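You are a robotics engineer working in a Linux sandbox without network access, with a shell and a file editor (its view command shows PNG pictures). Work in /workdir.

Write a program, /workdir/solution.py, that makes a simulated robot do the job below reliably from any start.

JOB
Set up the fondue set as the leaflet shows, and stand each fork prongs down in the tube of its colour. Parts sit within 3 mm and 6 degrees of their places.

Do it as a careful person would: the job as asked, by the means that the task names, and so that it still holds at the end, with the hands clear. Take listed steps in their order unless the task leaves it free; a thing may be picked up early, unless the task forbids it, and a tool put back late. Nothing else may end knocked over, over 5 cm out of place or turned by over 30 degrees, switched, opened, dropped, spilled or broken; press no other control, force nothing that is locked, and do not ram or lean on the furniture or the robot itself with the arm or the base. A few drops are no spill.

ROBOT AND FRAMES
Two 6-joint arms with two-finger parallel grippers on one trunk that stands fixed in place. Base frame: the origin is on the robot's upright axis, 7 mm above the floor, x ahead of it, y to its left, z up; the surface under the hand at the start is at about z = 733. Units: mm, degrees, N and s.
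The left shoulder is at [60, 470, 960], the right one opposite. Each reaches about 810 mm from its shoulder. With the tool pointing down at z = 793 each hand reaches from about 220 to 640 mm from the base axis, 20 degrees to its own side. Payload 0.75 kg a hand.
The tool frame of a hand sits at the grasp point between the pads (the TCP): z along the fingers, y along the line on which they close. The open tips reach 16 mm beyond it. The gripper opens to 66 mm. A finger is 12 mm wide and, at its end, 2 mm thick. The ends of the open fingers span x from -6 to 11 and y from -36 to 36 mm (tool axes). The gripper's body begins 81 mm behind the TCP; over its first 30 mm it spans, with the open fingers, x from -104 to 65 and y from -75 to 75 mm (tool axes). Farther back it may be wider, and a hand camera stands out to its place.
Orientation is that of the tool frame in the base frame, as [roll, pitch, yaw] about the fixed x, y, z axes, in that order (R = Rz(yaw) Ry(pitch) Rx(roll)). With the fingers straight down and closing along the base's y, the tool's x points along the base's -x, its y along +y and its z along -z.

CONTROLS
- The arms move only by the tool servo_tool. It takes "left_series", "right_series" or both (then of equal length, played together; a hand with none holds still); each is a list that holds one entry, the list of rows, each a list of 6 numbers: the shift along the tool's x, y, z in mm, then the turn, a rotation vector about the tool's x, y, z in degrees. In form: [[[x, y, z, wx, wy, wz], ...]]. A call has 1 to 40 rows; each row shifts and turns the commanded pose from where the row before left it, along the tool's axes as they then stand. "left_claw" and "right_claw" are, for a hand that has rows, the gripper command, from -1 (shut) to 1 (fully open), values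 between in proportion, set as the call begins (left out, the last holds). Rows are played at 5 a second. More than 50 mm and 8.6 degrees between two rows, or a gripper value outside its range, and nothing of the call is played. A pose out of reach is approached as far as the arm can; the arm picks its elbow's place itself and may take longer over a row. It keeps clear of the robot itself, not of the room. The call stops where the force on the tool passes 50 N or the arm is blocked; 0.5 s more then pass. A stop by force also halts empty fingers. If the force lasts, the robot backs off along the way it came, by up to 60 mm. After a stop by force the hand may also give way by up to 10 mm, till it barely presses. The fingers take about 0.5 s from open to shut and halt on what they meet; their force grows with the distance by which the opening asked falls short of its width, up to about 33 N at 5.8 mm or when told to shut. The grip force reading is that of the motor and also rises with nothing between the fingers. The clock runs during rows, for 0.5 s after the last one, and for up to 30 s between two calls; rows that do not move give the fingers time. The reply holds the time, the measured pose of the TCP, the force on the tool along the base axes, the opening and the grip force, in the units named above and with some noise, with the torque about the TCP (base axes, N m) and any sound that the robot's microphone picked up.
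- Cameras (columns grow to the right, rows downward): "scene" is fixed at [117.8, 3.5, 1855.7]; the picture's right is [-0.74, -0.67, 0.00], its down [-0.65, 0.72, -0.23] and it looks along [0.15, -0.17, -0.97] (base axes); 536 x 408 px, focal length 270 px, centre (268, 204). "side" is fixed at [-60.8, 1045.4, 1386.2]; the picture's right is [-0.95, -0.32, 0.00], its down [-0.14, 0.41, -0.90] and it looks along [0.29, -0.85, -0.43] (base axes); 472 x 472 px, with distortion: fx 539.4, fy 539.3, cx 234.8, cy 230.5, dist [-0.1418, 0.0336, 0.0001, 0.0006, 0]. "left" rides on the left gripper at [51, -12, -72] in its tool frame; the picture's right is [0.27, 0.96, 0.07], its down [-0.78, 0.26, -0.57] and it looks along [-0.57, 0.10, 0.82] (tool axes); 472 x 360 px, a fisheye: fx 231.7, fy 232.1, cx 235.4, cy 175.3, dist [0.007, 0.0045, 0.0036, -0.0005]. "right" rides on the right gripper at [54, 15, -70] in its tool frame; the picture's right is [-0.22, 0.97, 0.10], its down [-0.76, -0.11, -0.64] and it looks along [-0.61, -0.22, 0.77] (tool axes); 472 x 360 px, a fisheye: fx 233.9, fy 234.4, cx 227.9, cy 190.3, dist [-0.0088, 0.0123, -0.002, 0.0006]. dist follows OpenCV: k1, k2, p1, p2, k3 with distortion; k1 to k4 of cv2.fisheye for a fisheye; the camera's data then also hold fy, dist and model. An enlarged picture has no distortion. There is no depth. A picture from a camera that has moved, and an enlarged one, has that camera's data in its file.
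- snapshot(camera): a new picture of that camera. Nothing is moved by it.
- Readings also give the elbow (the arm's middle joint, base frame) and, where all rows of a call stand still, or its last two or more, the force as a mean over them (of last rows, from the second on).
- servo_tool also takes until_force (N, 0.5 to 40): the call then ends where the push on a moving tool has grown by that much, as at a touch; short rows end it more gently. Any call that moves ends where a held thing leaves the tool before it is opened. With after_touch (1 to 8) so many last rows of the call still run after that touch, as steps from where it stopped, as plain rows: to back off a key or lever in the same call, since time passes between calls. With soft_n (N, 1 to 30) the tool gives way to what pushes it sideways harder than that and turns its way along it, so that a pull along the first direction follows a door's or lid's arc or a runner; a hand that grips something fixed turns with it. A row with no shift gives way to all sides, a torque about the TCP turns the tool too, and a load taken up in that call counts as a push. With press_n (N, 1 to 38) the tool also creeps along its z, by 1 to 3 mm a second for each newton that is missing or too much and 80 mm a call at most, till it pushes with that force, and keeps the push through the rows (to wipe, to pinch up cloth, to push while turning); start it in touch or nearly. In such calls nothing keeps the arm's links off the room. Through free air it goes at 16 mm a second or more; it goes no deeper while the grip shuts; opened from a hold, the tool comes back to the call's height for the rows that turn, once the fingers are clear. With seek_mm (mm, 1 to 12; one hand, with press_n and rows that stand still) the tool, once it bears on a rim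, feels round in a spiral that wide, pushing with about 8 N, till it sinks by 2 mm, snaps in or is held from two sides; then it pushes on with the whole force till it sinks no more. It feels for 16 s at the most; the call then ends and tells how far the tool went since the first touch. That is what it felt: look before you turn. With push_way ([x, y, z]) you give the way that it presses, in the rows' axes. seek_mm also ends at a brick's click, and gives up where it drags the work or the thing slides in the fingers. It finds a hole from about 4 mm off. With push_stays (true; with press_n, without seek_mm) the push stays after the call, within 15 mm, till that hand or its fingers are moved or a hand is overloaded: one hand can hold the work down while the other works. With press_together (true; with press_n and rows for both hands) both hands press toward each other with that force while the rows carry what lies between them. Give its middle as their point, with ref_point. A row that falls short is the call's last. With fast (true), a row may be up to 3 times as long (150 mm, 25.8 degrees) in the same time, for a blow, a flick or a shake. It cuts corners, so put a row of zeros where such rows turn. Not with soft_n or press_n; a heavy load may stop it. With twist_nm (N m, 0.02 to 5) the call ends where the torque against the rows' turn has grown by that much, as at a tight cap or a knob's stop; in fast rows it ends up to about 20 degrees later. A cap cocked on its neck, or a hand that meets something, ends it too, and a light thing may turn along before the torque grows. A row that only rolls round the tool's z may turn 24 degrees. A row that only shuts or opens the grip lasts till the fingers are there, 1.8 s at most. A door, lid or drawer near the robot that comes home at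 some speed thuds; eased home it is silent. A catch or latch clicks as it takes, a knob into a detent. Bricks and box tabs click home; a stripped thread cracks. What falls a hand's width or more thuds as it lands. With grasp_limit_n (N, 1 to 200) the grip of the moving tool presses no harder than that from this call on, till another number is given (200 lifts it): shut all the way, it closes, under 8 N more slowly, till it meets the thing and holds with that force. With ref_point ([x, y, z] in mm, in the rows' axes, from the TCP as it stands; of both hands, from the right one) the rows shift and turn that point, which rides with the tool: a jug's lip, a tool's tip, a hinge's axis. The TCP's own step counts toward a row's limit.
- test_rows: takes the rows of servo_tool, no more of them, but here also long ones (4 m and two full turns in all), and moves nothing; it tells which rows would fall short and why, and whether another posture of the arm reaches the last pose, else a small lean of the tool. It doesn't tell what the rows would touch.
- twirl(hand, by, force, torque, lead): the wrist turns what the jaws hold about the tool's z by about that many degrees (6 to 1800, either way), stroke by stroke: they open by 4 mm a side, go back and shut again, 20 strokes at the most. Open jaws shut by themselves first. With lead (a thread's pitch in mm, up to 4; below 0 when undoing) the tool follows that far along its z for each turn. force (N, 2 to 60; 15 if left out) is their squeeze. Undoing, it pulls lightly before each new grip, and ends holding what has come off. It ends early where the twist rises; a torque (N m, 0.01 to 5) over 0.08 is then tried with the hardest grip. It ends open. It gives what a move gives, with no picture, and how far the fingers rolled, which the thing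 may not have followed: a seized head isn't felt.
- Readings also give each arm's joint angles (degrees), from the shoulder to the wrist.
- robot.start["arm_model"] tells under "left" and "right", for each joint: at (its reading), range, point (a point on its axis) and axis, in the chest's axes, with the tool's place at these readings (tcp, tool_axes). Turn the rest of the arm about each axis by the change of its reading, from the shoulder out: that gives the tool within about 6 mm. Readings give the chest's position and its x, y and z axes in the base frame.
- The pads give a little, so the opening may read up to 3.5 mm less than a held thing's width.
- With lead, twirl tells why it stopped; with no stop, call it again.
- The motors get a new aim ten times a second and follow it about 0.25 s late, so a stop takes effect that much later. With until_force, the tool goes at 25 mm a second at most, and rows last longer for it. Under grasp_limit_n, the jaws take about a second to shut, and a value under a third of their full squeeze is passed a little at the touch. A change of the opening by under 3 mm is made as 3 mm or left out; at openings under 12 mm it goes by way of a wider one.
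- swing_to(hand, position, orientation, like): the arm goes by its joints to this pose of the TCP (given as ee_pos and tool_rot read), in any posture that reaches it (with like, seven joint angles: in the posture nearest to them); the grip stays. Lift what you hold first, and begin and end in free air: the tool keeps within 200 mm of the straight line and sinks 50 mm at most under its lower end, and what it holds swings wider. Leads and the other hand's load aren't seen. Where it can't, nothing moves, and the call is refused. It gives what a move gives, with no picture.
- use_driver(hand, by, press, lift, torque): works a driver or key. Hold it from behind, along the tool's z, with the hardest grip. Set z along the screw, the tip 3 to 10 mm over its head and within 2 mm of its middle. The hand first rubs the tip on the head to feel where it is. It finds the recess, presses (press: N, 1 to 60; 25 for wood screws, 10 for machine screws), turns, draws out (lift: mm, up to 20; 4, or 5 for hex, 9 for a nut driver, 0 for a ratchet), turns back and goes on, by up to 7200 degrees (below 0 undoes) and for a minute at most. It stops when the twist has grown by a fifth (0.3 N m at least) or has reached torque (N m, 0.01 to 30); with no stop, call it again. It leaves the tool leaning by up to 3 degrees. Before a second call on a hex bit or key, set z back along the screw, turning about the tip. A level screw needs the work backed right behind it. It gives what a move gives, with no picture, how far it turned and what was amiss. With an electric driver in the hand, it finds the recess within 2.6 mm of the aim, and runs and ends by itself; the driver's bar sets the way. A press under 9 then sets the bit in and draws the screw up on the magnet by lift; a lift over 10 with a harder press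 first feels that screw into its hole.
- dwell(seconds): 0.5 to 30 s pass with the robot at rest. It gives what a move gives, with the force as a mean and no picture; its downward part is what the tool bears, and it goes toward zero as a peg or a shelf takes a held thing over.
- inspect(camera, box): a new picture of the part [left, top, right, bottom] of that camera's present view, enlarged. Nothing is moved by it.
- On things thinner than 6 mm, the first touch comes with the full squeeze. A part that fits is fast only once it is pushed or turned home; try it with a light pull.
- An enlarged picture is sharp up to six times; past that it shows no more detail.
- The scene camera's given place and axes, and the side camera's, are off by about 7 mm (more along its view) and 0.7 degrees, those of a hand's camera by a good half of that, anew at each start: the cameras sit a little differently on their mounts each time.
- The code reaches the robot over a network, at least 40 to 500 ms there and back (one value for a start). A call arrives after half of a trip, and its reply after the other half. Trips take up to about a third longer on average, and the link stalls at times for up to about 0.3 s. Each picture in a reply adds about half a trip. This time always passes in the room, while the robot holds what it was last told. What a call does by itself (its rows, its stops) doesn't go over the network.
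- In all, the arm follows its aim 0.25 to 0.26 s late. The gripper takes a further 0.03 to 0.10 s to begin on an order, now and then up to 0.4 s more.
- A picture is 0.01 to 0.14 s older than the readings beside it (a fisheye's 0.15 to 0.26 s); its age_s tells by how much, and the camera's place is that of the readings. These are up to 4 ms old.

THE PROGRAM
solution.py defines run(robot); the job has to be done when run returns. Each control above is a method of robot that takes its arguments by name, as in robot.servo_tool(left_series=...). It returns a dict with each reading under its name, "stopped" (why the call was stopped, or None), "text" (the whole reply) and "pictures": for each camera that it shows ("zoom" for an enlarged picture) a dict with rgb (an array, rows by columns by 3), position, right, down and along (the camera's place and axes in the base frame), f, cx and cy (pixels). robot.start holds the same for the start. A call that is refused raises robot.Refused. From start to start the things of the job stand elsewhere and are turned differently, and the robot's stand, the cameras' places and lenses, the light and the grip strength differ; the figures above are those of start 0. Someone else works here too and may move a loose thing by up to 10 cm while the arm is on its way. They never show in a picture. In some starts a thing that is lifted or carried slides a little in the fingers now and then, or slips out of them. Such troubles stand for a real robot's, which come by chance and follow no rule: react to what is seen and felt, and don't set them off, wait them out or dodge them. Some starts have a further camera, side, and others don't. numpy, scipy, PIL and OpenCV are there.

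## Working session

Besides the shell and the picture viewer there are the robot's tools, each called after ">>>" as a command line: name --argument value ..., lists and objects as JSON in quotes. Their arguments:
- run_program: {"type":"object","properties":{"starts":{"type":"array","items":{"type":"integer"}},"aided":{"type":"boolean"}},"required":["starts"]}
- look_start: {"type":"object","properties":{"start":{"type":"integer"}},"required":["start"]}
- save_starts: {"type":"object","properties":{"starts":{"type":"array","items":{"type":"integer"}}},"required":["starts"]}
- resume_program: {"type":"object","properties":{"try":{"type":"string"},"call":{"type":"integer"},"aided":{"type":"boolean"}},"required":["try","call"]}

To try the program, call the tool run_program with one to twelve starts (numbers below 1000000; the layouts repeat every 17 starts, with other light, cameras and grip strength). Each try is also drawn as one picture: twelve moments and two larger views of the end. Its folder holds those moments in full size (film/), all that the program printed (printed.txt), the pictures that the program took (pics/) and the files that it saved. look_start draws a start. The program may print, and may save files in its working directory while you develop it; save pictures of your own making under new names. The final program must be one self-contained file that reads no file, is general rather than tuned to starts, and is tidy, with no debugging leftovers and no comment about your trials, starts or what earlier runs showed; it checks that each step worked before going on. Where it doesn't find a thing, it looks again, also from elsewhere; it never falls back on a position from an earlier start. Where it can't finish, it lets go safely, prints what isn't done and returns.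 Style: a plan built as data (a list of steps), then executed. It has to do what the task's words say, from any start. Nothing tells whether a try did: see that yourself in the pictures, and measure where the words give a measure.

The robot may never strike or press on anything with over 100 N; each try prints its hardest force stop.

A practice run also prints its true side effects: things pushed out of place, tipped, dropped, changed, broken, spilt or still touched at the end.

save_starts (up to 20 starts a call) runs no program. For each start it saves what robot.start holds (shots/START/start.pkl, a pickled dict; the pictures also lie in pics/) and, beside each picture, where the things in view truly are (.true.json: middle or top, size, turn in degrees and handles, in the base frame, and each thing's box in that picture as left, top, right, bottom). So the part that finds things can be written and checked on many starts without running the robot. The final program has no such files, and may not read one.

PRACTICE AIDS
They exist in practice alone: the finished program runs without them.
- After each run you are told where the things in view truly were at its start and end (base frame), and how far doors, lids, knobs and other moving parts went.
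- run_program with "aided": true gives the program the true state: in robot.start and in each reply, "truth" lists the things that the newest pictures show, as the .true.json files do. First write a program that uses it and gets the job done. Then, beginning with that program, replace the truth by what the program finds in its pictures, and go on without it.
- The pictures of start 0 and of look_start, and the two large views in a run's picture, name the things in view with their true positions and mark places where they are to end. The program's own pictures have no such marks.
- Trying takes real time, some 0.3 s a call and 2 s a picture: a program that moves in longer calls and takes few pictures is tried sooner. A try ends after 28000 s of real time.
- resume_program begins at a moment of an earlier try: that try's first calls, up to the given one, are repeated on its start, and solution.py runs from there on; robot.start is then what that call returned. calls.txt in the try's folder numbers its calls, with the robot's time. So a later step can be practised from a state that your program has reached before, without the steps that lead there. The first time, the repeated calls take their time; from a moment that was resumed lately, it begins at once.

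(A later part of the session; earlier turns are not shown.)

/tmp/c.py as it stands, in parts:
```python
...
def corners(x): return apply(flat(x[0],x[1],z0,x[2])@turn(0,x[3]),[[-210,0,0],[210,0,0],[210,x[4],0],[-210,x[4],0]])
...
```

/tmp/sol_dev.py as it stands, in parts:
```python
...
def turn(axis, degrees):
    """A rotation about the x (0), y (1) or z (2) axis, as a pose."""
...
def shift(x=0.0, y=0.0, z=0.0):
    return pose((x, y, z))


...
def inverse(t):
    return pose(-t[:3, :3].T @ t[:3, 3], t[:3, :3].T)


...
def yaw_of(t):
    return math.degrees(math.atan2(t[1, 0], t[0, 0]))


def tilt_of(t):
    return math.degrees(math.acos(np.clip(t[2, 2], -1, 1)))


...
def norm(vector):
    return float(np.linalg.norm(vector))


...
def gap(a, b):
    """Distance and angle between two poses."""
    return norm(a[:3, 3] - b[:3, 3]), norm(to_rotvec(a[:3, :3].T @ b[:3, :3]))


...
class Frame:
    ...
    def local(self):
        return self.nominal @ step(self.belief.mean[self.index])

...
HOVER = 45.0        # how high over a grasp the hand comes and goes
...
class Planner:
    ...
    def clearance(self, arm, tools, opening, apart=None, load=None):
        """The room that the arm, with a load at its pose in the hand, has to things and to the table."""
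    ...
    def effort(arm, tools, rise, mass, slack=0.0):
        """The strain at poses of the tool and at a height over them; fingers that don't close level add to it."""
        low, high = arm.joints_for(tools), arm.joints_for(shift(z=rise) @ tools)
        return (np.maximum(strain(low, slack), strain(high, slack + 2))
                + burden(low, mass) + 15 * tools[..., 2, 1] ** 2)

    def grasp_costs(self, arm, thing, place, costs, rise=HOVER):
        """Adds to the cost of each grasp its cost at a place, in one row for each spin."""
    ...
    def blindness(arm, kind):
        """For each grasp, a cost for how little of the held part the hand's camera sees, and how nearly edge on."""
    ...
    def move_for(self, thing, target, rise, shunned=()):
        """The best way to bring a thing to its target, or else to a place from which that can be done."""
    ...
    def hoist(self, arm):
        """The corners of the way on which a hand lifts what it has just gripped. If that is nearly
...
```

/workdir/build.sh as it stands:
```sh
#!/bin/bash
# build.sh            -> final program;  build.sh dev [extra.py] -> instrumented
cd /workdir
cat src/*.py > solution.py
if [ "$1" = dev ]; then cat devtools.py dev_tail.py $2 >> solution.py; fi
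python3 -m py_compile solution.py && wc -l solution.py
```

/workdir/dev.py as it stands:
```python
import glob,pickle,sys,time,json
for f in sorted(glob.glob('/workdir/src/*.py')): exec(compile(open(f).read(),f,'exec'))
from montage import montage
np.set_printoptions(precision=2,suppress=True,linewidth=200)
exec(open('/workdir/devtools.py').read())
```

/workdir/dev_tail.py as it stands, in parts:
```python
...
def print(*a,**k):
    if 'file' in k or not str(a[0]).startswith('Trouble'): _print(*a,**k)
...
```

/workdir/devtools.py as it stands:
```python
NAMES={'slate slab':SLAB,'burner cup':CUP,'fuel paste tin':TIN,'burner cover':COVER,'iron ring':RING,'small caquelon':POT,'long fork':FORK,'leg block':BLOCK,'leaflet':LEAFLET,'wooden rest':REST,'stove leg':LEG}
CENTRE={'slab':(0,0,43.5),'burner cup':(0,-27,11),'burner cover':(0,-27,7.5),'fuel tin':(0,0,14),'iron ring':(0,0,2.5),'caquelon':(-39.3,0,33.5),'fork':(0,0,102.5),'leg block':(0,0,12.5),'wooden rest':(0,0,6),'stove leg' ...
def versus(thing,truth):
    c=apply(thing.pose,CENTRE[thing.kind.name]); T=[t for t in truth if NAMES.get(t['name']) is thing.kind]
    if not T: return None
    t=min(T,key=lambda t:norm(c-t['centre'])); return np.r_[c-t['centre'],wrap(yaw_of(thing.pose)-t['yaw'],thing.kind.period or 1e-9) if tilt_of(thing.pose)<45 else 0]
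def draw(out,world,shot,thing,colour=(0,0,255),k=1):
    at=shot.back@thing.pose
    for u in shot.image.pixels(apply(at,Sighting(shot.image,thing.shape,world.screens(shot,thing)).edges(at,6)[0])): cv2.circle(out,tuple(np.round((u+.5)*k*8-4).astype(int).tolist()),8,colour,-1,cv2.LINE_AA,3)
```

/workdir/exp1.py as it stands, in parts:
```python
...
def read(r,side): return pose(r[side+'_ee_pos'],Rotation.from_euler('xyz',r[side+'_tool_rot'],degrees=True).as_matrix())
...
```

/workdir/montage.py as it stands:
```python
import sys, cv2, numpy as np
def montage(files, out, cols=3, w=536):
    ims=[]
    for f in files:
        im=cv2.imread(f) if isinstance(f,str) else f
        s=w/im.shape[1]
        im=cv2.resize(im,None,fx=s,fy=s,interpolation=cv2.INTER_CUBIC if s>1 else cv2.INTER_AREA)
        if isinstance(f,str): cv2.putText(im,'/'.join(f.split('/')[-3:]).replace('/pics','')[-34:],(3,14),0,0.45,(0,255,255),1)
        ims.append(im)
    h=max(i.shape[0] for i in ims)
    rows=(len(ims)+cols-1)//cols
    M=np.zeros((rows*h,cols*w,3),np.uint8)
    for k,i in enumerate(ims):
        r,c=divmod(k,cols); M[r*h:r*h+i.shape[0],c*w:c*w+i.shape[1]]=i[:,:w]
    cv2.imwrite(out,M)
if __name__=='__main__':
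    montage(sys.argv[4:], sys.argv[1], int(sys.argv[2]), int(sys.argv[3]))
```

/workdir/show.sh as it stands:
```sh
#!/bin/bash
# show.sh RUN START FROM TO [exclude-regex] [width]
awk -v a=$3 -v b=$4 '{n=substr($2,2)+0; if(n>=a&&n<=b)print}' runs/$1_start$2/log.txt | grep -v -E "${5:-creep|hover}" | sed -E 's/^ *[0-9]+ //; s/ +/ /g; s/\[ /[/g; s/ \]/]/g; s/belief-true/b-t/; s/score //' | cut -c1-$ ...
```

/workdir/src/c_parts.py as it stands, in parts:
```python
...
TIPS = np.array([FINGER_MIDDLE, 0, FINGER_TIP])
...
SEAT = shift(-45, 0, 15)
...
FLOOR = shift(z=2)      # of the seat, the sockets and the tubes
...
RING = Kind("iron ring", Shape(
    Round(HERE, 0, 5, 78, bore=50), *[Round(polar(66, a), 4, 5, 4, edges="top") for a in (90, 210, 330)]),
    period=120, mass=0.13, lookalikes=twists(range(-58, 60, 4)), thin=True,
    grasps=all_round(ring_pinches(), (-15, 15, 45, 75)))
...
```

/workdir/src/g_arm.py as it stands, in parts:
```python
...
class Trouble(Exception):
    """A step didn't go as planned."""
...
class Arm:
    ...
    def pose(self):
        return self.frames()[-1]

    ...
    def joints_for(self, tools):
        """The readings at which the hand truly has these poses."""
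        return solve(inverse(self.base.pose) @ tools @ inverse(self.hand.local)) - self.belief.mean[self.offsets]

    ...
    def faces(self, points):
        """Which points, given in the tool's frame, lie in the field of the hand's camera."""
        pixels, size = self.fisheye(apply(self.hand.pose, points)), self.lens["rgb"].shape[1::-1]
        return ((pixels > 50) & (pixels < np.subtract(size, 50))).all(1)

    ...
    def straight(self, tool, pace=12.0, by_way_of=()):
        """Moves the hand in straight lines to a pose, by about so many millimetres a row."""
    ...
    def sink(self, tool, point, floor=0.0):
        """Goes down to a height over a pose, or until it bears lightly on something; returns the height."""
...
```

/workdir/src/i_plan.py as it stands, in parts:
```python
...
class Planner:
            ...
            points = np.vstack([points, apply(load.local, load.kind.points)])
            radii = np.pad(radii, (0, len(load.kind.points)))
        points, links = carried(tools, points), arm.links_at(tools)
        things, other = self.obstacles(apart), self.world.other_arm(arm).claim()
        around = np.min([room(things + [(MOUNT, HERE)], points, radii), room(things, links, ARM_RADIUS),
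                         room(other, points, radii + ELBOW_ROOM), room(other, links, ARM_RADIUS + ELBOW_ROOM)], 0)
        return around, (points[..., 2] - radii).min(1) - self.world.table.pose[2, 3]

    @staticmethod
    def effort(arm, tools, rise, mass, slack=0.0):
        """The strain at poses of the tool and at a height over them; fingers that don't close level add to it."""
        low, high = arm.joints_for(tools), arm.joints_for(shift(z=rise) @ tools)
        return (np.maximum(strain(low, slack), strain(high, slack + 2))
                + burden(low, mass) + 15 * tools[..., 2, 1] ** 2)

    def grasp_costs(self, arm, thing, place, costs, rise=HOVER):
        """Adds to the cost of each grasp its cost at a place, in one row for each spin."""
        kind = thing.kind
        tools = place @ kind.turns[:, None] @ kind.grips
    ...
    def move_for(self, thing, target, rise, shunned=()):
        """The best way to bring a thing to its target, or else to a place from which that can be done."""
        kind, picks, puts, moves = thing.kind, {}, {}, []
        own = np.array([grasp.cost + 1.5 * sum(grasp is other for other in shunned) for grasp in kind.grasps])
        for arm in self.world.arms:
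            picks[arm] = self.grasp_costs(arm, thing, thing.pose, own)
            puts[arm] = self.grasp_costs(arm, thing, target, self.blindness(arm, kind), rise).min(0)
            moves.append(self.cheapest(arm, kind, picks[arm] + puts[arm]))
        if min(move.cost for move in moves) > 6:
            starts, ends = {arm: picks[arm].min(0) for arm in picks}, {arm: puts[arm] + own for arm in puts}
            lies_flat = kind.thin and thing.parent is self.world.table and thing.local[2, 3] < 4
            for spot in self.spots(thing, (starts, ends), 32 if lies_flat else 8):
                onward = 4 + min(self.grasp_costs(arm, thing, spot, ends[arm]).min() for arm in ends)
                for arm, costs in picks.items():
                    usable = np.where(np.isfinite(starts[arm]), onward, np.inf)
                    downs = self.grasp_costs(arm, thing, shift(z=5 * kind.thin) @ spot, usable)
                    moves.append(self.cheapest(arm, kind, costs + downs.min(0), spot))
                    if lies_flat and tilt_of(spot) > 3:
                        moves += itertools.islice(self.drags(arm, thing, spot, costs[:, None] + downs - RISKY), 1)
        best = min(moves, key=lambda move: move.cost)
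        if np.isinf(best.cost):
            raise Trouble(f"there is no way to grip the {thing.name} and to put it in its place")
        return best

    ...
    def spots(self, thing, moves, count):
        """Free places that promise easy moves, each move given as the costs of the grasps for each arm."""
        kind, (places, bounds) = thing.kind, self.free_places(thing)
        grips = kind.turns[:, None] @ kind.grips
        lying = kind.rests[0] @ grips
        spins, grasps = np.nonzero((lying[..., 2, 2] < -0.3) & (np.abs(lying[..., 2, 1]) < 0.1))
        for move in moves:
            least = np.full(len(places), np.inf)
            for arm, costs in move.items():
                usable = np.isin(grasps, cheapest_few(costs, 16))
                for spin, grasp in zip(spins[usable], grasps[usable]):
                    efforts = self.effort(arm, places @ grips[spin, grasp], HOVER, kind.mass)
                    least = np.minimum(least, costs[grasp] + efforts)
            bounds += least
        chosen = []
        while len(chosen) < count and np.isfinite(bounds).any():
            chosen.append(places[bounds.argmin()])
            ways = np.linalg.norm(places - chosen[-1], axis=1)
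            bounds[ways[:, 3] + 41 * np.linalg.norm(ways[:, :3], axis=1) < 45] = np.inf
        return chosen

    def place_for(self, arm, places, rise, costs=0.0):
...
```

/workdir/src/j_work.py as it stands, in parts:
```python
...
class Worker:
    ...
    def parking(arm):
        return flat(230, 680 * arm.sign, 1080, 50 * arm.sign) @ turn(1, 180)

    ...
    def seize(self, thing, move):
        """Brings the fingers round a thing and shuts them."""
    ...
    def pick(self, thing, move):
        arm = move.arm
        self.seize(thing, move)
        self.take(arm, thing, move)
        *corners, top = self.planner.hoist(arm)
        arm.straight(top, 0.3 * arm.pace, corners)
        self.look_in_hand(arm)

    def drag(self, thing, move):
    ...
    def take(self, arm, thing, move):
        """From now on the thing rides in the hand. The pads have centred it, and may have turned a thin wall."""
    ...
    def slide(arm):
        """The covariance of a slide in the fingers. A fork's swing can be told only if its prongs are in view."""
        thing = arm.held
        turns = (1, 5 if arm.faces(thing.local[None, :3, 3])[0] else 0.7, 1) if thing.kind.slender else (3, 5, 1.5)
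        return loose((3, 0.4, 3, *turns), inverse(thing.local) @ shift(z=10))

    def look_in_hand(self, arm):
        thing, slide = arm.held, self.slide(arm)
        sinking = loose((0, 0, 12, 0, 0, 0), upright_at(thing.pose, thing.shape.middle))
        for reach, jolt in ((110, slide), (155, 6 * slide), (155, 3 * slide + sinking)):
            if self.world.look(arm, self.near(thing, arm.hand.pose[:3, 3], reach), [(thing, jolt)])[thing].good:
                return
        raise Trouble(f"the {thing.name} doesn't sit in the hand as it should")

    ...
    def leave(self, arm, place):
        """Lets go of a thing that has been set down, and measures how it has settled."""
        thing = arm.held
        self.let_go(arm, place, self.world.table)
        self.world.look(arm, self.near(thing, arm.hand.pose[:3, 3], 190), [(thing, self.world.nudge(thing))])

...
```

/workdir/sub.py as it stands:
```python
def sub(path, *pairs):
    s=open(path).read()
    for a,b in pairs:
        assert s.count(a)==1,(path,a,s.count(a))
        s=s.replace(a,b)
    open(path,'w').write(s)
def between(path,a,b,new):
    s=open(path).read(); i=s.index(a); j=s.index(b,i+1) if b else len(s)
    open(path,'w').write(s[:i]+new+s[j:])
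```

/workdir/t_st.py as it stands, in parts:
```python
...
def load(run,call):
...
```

```bash
cd /workdir && cp -r src src_bak15 && python - <<'E'
from sub import sub
sub('src/j_work.py',
('''        arm = move.arm
        self.seize(thing, move)
        self.take(arm, thing, move)
        *corners, top = self.planner.hoist(arm)
        arm.straight(top, 0.3 * arm.pace, corners)
        self.look_in_hand(arm)
''','''        """Lifts a thing. A thin one that tips over in the fingers is laid back before it falls."""
        arm = move.arm
        self.seize(thing, move)
        self.take(arm, thing, move)
        start, lying, (*corners, top) = arm.hand.pose, thing.pose, self.planner.hoist(arm)
        arm.straight(top, 0.3 * arm.pace, corners)
        self.look_in_hand(arm)
        if thing.kind.thin and tilt_of(inverse(lying) @ thing.pose) > 13:
            arm.straight(shift(z=5) @ start, 6, corners[::-1])
            arm.sink(start, TIPS)
            self.leave(arm, lying)
            raise Trouble(f"the {thing.name} tips over in the fingers")
'''),
('''        turns = (1, 5 if arm.faces(thing.local[None, :3, 3])[0] else 0.7, 1) if thing.kind.slender else (3, 5, 1.5)
''','''        turns = (7 if thing.kind.thin else 3, 5, 1.5)
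        if thing.kind.slender:
            turns = (1, 5 if arm.faces(thing.local[None, :3, 3])[0] else 0.7, 1)
'''))
E
grep -E "MOVE iron|TROUBLE|DONE iron" runs/056_start115/log.txt | cut -c1-120; grep -E "iron ring tilt|grip 3" runs/056_start115/log.txt | grep -A1 "grip 3" | grep ring | cut -c1-130
```

```text
  637 #388 MOVE iron ring left cost 29.0 grasp 90 [482.8  54.  745. ]  real 795
  703 #421 MOVE iron ring left cost 19.0 grasp 92 [482.9  53.6 745.1]  real 863
  765 #461 MOVE iron ring left cost 19.0 grasp 92 [483.   53.5 745.1]  real 934
  824 #496 MOVE iron ring left cost 19.1 grasp 92 [482.9  53.5 745. ]  real 1001
  874 #530 TROUBLE the iron ring doesn't come within reach of its place
  882 #538 MOVE iron ring left cost 19.1 grasp 92 [482.9  53.4 745. ]  real 1086
  948 #572 MOVE iron ring left cost 19.1 grasp 92 [482.8  53.3 745.1]  real 1174
 1012 #610 MOVE iron ring left cost 19.1 grasp 92 [482.8  53.3 745. ]  real 1251
 1080 #651 MOVE iron ring left cost 19.1 grasp 92 [482.8  53.2 745. ]  real 1340
 1129 #683 TROUBLE the iron ring doesn't come within reach of its place
 1136 #691 MOVE iron ring left cost 19.1 grasp 92 [482.8  53.2 745. ]  real 1418
 1198 #725 MOVE iron ring left cost 19.2 grasp 92 [482.8  53.2 745. ]  real 1495
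 1257 #760 MOVE iron ring right cost 11.9 grasp 57 final  real 1555
 1360 #828 DONE iron ring error 0.25 [-0.7 -0.3 -0.5 -0.  -0.1  0. ] true [-45.9   0.4  99.5] yaw 0 tilt 0 belief-true [
  651 #391    iron ring tilt 0.0 true [-288.7  -16.2   14.5] yaw 24 tilt 0 belief-true [-1.4 -0.2 -0.2]
  695 #420    iron ring tilt 7.7 true [-138.9 -139.7   13.5] yaw 19 tilt 8 belief-true [-0.5 -0.3 -1.1]
  758 #460    iron ring tilt 7.6 true [-137.9 -139.4   13.5] yaw 20 tilt 8 belief-true [-0.7 -0.2 -1.1]
  817 #495    iron ring tilt 7.6 true [-138.5 -137.5   13.5] yaw 18 tilt 8 belief-true [-0.1 -0.6 -1. ]
  874 #530    iron ring tilt 7.6 true [-138.5 -137.5   13.5] yaw 19 tilt 8 belief-true [-0.4 -1.1 -1.2]
  940 #571    iron ring tilt 7.6 true [-138.9 -139.7   13.5] yaw 19 tilt 8 belief-true [-1.1 -0.2 -1.2]
 1005 #609    iron ring tilt 7.6 true [-139.4 -137.8   13.5] yaw 18 tilt 8 belief-true [-0.4 -0.7 -1.2]
 1072 #650    iron ring tilt 7.6 true [-138.2 -138.5   13.5] yaw 19 tilt 8 belief-true [-0.9  0.  -1.3]
 1129 #683    iron ring tilt 7.6 true [-139.8 -140.    13.5] yaw 19 tilt 8 belief-true [-0.2 -0.5 -1.3]
 1191 #724    iron ring tilt 7.6 true [-138.5 -137.5   13.5] yaw 19 tilt 8 belief-true [-0.8 -0.2 -1.2]
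 1250 #759    iron ring tilt 7.6 true [-140.8 -140.2   13.5] yaw 18 tilt 8 belief-true [-0.3 -0.3 -1.5]
 1360 #826    iron ring tilt 0.2 true [-45.9   0.4  99.5] yaw 0 tilt 0 belief-true [-0.  -0.7 -0.3]
```

```bash
cd /workdir && cat t_why.py; echo ----; cat t_st.py | head -30
```

```text
import sys; sys.argv=sys.argv[:1]
exec(open('t_plan.py').read())
w=world_of(0); P=Planner(w); P.mark_ground(); S=w.slab.pose
for i,stp in enumerate(make_plan(w,dict(zip(COLOURS,TUBES)))):
    th=next(p for p in stp.parts if not p.seated); th.seated=True
    if i==6: break
    th.put(w.slab,stp.place,np.zeros((6,6)))
m=P.move_for(th,S@stp.place,34); a=m.arm; t1=th.pose@m.spin@m.grasp.at
a.opening=a.claw=m.grasp.opening; print(len(P.route(a,shift(z=HOVER)@t1)))
a.joints=a.joints_for(shift(z=HOVER)@t1); a.held=th; a.opening=m.grasp.width; a.claw=0; th.put(a.hand,inverse(m.grasp.at),np.zeros((6,6)))
T=P.place_for(a,m.spot@th.kind.turns,25); goal=shift(z=25)@T@m.grasp.at; print(a.joints,a.joints_for(goal),t1[:3,3],goal[:3,3])
steps=np.linspace(0,1,31)
for way in P.ways(a,goal,steps**2*(3-2*steps)):
  for rise in(0,55,95,150):
    t=way.copy(); t[:,2,3]+=rise*np.sin(np.pi*steps); p=a.joints_for(t); print(rise,p.min(0).round(),p.max(0).round(),np.abs(np.diff(p,axis=0)).max().round(),np.minimum(*P.clearance(a,t,28,th,th))[::3].round())
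----
exec(open('dev.py').read())
def load(run,call):
    st=pickle.load(open(f'runs/{run}/start.pkl','rb'))
    class R: start=st; Refused=KeyError
    k=Worker(R); w=k.world; S=pickle.load(open(f'runs/{run}/state{call}.pkl','rb'))
    fr=[w.table,w.overhead]+w.things+[f for a in w.arms for f in(a.base,a.hand,a.camera)]
    for f,(p,n,s) in zip(fr,S['frames']):
        if not isinstance(f.parent,Arm): f.parent=None if p is None else fr[p]
        f.nominal=n; f.seated=s
    w.belief.mean,w.belief.covariance=S['mean'],S['cov']; k.planner.ground=S['ground']
    for a,d in zip(w.arms,S['arms']): a.joints,a.opening,a.claw,a.parked=d['joints'],d['opening'],d['claw'],d['parked']; a.held=None if d['held'] is None else fr[d['held']]
    return k,w
```

```bash
cd /workdir && ./build.sh dev >/dev/null; cat dev.py | head -5; cat > t_115.py <<'E'
exec(open('t_st.py').read())
np.set_printoptions(precision=1,suppress=True,linewidth=200)
k,w=load('056_start115',530); P=k.planner; r=w.ring
for a in w.arms: a.joints=a.joints_for(k.parking(a)); a.parked=True
T=w.slab.pose@SEAT@FLOOR@shift(z=80)
m=P.move_for(r,T,34); print(m.cost,m.arm.side,m.spot[:3,3],r.pose[:3,3],[gap(m.spot@t,r.pose) for t in RING.turns])
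own=np.array([g.cost for g in RING.grasps])
for a in w.arms:
    ends=P.grasp_costs(a,r,T,P.blindness(a,RING),34).min(0)+own
    print(a.side,'ends',np.sort(ends)[:12],np.argsort(ends)[:12])
    for pl in (m.spot,r.pose):
        c=P.grasp_costs(a,r,pl,ends); s,g=np.unravel_index(c.argmin(),c.shape); print('  ',np.sort(c,None)[:5],s,g)
a=w.arms[0]
for pl in (m.spot,r.pose):
    t=pl@RING.turns@RING.grips[57]; print(P.effort(a,t,HOVER,.13),P.clearance(a,t,42,r),a.joints_for(t).round())
E
python t_115.py
```

```text
import glob,pickle,sys,time,json
for f in sorted(glob.glob('/workdir/src/*.py')): exec(compile(open(f).read(),f,'exec'))
from montage import montage
np.set_printoptions(precision=2,suppress=True,linewidth=200)
exec(open('/workdir/devtools.py').read())
19.083783056728883 left [483.1  53.2 742.5] [484.4  51.6 743.7] [(2.407522954399169, 119.86725562349842), (2.407522954399169, 120.16436867865812), (2.407522954399169, 2.5098419386194677)]
right ends [2.  4.  4.1 4.3 4.5 4.6 5.4 5.9 6.3 6.7 6.9 7.4] [ 52  90  46  57  51 107  63  91 106   8  58 101]
   [14.8 15.7 23.2 24.8 28.2] 0 90
   [24.3 27.2 30.8 36.7 37.8] 2 13
left ends [inf inf inf inf inf inf inf inf inf inf inf inf] [ 0  1  2  3  4  5  6  7  8  9 10 11]
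   [inf inf inf inf inf] 0 0
   [inf inf inf inf inf] 0 0
[inf 6.7 inf] (array([-0.2, -0.2,  8.9]), array([-4.9,  7.3,  3.8])) [[ 62.  83.  11. -21. 120. 162.]
 [ 56.  56.  68. -56.  33.  76.]
 [ 44.  81.  11.  28.  87. -95.]]
[inf inf 5.1] (array([ 6.7,  1.5, -1. ]), array([ 6.7, -6.6,  8.2])) [[ 44.  81.  11.  28.  86. -96.]
 [ 63.  83.  11. -22. 118. 163.]
 [ 56.  56.  70. -63.  31.  82.]]
```

```bash
cd /workdir && python - <<'E'
from sub import sub
sub('src/i_plan.py',
('''                onward = 4 + min(self.grasp_costs(arm, thing, spot, ends[arm]).min() for arm in ends)
''','''                onward = 4 + self.onward_cost(thing, spot, ends)
'''),
('''    @staticmethod
    def raised(kind, grasp):
''','''    def onward_cost(self, thing, spot, ends):
        """The mean cost of taking a thing on from a spot, near which it will come to lie."""
        costs = [min(self.grasp_costs(arm, thing, shift(x, y) @ spot @ turn(2, yaw * thing.kind.level), ends[arm]).min()
                     for arm in ends) for x, y, yaw in ((0, 0, 0), (2, 2, 2), (-2, -2, 2), (2, -2, -2), (-2, 2, -2))]
        return np.minimum(costs, costs[0] + 15).mean()

    @staticmethod
    def raised(kind, grasp):
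'''),
('''        chosen = []
        while len(chosen) < count and np.isfinite(bounds).any():
            chosen.append(places[bounds.argmin()])
            ways = np.linalg.norm(places - chosen[-1], axis=1)
            bounds[ways[:, 3] + 41 * np.linalg.norm(ways[:, :3], axis=1) < 45] = np.inf
        return chosen
''','''
        def rule_out(place, distance):
            ways = np.linalg.norm(places - place, axis=1)
            bounds[ways[:, 3] + 41 * np.linalg.norm(ways[:, :3], axis=1) < distance] = np.inf

        for place in thing.pose @ kind.turns:
            rule_out(place, 10)
        chosen = []
        while len(chosen) < count and np.isfinite(bounds).any():
            chosen.append(places[bounds.argmin()])
            rule_out(chosen[-1], 45)
        return chosen
'''))
E
cat > t_115.py <<'E'
exec(open('t_st.py').read())
np.set_printoptions(precision=1,suppress=True,linewidth=200)
k,w=load('056_start115',530); P=k.planner; r=w.ring
for a in w.arms: a.joints=a.joints_for(k.parking(a)); a.parked=True
T=w.slab.pose@SEAT@FLOOR@shift(z=80)
oc=P.onward_cost
def f(th,sp,e):
    t=time.time(); c=oc(th,sp,e); print(sp[:3,3],round(yaw_of(sp)),round(tilt_of(sp)),'%.1f %.1f t %.1f'%(c,min(P.grasp_costs(a,th,sp,e[a]).min() for a in e),time.time()-t)); return c
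P.onward_cost=f
t=time.time(); m=P.move_for(r,T,34); print(m.cost,m.arm.side,m.spot is not None and m.spot[:3,3],time.time()-t)
E
python t_115.py; python montage.py m.png 1 700 runs/056_start115/$(ls runs/056_start115 | grep '^s[0-9]' | sed -n 9p)
```

```text
[ 422.7 -116.6  742.5] -100 6 5.6 5.6 t 1.3
[ 422.7 -116.6  742.5] -160 6 4.2 4.1 t 1.2
[ 417.1 -135.8  742.5] 164 6 4.0 4.0 t 1.3
[409.9  17.  733.6] 20 0 29.4 29.4 t 0.5
[394.9  42.  733.6] 0 0 29.7 29.7 t 0.4
[379.9  -8.  733.6] 0 0 29.8 29.7 t 0.6
[394.9  67.  733.6] 20 0 30.3 30.2 t 0.3
[409.9  42.  733.6] 40 0 30.2 30.2 t 0.4
23.413418598759442 left [ 422.7 -116.6  742.5] 8.212867736816406
```

View /workdir/m.png

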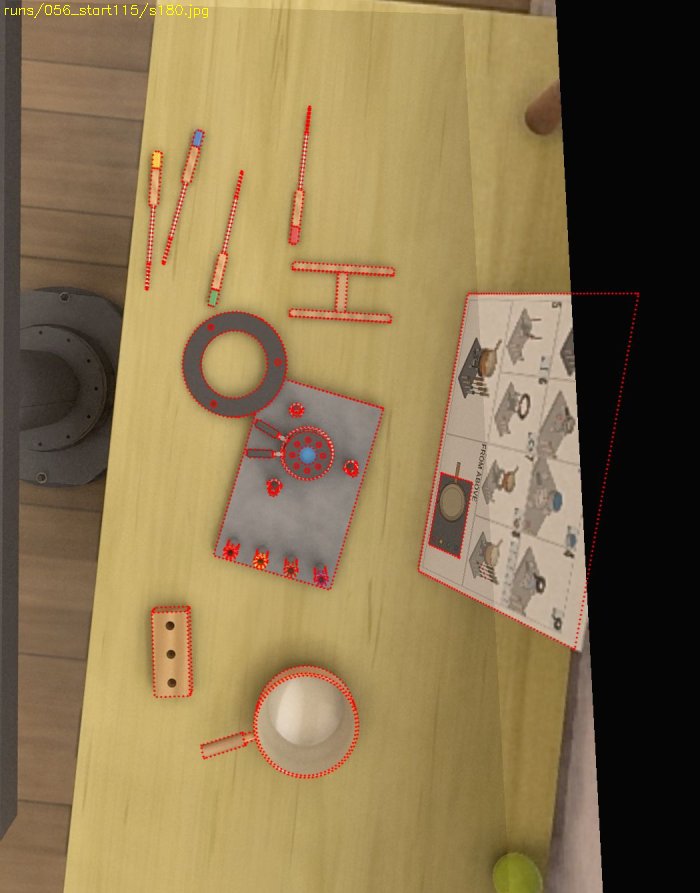

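```bash
cd /workdir && python - <<'E'
from sub import sub
sub('src/i_plan.py',
('''        costs = [min(self.grasp_costs(arm, thing, shift(x, y) @ spot @ turn(2, yaw * thing.kind.level), ends[arm]).min()
                     for arm in ends) for x, y, yaw in ((0, 0, 0), (2, 2, 2), (-2, -2, 2), (2, -2, -2), (-2, 2, -2))]
''','''        costs = [min(self.grasp_costs(arm, thing, shift(x, y) @ spot @ turn(2, yaw), ends[arm]).min() for arm in ends)
                 for x, y, yaw in ((0, 0, 0), (2, 2, 2), (-2, -2, 2), (2, -2, -2), (-2, 2, -2))]
'''))
E
grep -n -E "DONE|FINAL|SHIFT" runs/056_start113/log.txt | grep -v -E "fork|leg" | tr -s ' '| cut -c1-170; a=$(grep "MOVE burner cover" runs/056_start113/log.txt | head -1 | awk '{print substr($2,2)}'); b=$(grep "DONE burner cover" runs/056_start113/log.txt | head -1 | awk '{print substr($2,2)}'); ./show.sh 056 113 $((a+25)) $b "creep|survey|pic" 150
```

```text
120: 199 #119 DONE burner cup error 0.20 [ 0.5 -0.3 -0.9 0.2 -0. -0.2] true [-51.5 -26.1 27.5] yaw -16 tilt 0 belief-true [-0.2 -0.4 -0.5]
168: 277 #163 SHIFT burner cup [-1. 0. 0. 0.] servo_tool since 162
197: 285 #172 SHIFT burner cup [ 1. 0. 0. -1.] servo_tool since 171
206: 288 #176 DONE fuel tin error 0.22 [ 1.2 -0.6 -0.7 0.3 -0.2 -75.3] true [-44. -1.2 34.5] yaw -140 tilt 0 belief-true [-0.5 0. -0.2]
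309: 389 #240 DONE burner cover error 0.42 [ 0.2 -1.2 -0.9 -0. -0.1 0.5] true [-37.5 -27.3 46.5] yaw 15 tilt 0 belief-true [ 0.2 0.3 -0.9]
363: 469 #292 SHIFT burner cover [ 0. -2. 0. 1.] servo_tool since 291
364: 469 #292 SHIFT burner cup [0. 1. 0. 0.] servo_tool since 291
588: 710 #464 SHIFT burner cover [-1. 0. 0. 0.] servo_tool since 463
589: 710 #464 SHIFT burner cup [-1. 0. 0. 0.] servo_tool since 463
665: 800 #527 SHIFT burner cover [1. 0. 0. 0.] servo_tool since 526
666: 800 #527 SHIFT burner cup [1. 0. 0. 0.] servo_tool since 526
894: 1009 #659 DONE iron ring error 0.29 [-0.2 0.8 -0.6 -0.1 -0.2 0.2] true [-45. 0.8 99.5] yaw 0 tilt 0 belief-true [-0.2 0.1 -0.6]
1038: 1183 #771 DONE caquelon error 0.62 [-1.6 0.9 0. -0.1 0. 0.3] true [-85. 1.5 135.5] yaw 0 tilt 0 belief-true [-0.9 -0.8 0.1]
1513: 1832 #1197 FINAL burner cup tries 1 error 0.28 true [-52.5 -26.1 27.5] yaw -17 tilt 0 belief-true [ 0.1 -0.5 -0.4]
1514: 1832 #1197 FINAL fuel tin tries 1 error 0.22 true [-44. -1.2 34.5] yaw -140 tilt 0 belief-true [-0.2 0.2 -0.2]
1515: 1832 #1197 FINAL burner cover tries 1 error 0.50 true [-35.5 -27.4 46.5] yaw 16 tilt 0 belief-true [-1.1 0.4 -0.9]
1519: 1832 #1197 FINAL iron ring tries 1 error 0.32 true [-45. 0.8 99.5] yaw 0 tilt 0 belief-true [-0.3 0.1 -0.6]
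1520: 1832 #1197 FINAL caquelon tries 1 error 0.62 true [-85. 1.5 135.5] yaw 0 tilt 0 belief-true [-0.9 -0.8 0.1]
#218 hover 17 [-0.1 -0.3 16.6]
#220 burner cover tilt 0.8 true [-36.5 -27.4 64.5] yaw 15 tilt 1 b-t [-0.4 0.6 -1.]
#222 burner cover tilt 0.7 true [-37.5 -27.3 64.5] yaw 15 tilt 1 b-t [0.2 0.6 -1.1]
#224 hover 12.5 [-0.1 -0.4 12.6]
#226 sink [0.3 -0.9 2.]
#228 burner cover tilt 0.5 true [-36.5 -26.4 49.5] yaw 15 tilt 0 b-t [-0.3 -0.1 -1.1]
#230 burner cover tilt 0.4 true [-36.5 -26.4 48.5] yaw 15 tilt 0 b-t [-0.6 -0.1 -0.3]
#230 entered True 1.7 0.4
#230 hover 2 [0.1 -0.4 1.5]
#231 sink [-0.1 -1.4 -0.8]
#233 burner cover tilt 0.5 true [-36.5 -27.4 46.5] yaw 15 tilt 1 b-t [0.3 0.7 -0.6]
#235 burner cover tilt 0.6 true [-36.5 -27.4 46.5] yaw 15 tilt 1 b-t [-0.4 0.4 -0.4]
#236 grip 22.8 -> 22.8 0.2
#237 straight err [-1.5 -0.5 0.1] 0.4 open 22.8
#239 burner cover tilt 0.1 true [-37.5 -27.3 46.5] yaw 15 tilt 0 b-t [0.1 0.2 -0.8]
#240 burner cover tilt 0.2 true [-37.5 -27.3 46.5] yaw 15 tilt 0 b-t [0.2 0.3 -0.9]
#240 DONE burner cover error 0.42 [0.2 -1.2 -0.9 -0. -0.1 0.5] true [-37.5 -27.3 46.5] yaw 15 tilt 0 b-t [0.2 0.3 -0.9]
```

```bash
cd /workdir && ./show.sh 056 113 262 312 "creep|survey|pic" 150; sed -n 291,294p runs/056_start113/calls.txt | cut -c1-150; grep -h "SHIFT burner c" runs/05[3-6]_*/log.txt | awk '{gsub(/[][]/," "); if (($6*$6+$7*$7)>=4 || $9*$9>=4) print}' | tr -s ' '| cut -c1-90 | head -20
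```

```text
#263 stove leg tilt 0.6 true [270.9 -236.8 49.5] yaw 35 tilt 0 b-t [1.4 1. 0.3]
#264 hover 4 [0.4 -0.7 4.3]
#265 sink [-0.2 -0.3 -0.4]
#266 grip 0 -> 10.4 32.9
#267 straight err [0.3 0.9 0.1] 0.4 open 10.4
#269 stove leg tilt 1.0 true [270.9 -237.8 94.5] yaw 35 tilt 1 b-t [1.2 2.1 1.]
#270 travel right err [-0.6 -1.9 -0.7] q [37 54 53 -17 16 20] open 10.7
#271 travel left err [-0.8 -1.4 -0.] q [-16 51 69 -81 55 30] open 66.0
#273 slab tilt 0.1 true [0. -0. 43.5] yaw 0 tilt 0 b-t [-0. 0. 0.]
#274 stove leg tilt 0.6 true [-42.9 63.8 108.5] yaw 130 tilt 1 b-t [0.7 1.2 -0.6]
#276 stove leg tilt 1.1 true [-42.9 63.8 108.5] yaw 130 tilt 1 b-t [0.7 3.2 -2.6]
#278 hover 30 [-0.9 1.1 29.6]
#280 stove leg tilt 0.9 true [-46.9 61.8 93.5] yaw 131 tilt 1 b-t [1.6 1.3 -0.5]
#282 stove leg tilt 0.9 true [-46.9 61.8 93.5] yaw 131 tilt 1 b-t [1.9 3.2 -2.9]
#289 hover 25.5 [0.6 0.2 24.8]
#292 SHIFT burner cover [0. -2. 0. 1.] servo_tool since 291
#292 SHIFT burner cup [0. 1. 0. 0.] servo_tool since 291
#293 sink [1.3 1.3 21.]
#296 hover 30 [-1.3 0.4 29.]
#298 stove leg tilt 1.8 true [-45.9 61.8 93.5] yaw 131 tilt 2 b-t [1.2 1. -0.7]
#300 stove leg tilt 0.6 true [-45.9 61.8 93.5] yaw 131 tilt 2 b-t [1.3 2.4 -2.8]
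#305 hover 25.5 [0.2 0.3 25.4]
#310 sink [2.1 3.2 21.6]
291 467.6 s servo_tool
292 469.3 s servo_tool
293 470.3 s servo_tool
294 472.4 s servo_tool
 354 #196 SHIFT burner cup -2. 0. 0. 0. servo_tool since 195
 449 #299 SHIFT burner cover -2. 0. 0. 0. servo_tool since 298
 1080 #545 SHIFT burner cup 2. 1. 0. -1. servo_tool since 544
 256 #171 SHIFT burner cup 0. -1. 0. 2. servo_tool since 170
 965 #570 SHIFT burner cover -2. 1. 0. -1. inspect since 569
 918 #604 SHIFT burner cover 2. 1. 0. 0. servo_tool since 603
 918 #604 SHIFT burner cup 2. 1. 0. 0. servo_tool since 603
 1362 #809 SHIFT burner cover 0. -2. 0. -1. servo_tool since 808
 604 #365 SHIFT burner cover 0. -2. 0. 1. servo_tool since 364
 395 #211 SHIFT burner cup 1. 2. 0. -1. servo_tool since 210
 469 #292 SHIFT burner cover 0. -2. 0. 1. servo_tool since 291
 560 #325 SHIFT burner cup 0. -1. 0. -2. servo_tool since 324
```

```bash
cd /workdir && awk 'length>120' src/*.py; ./build.sh dev; rm -rf runs/05[7-9]_*/pics runs/060_*/pics
```

```text
2666 solution.py
```

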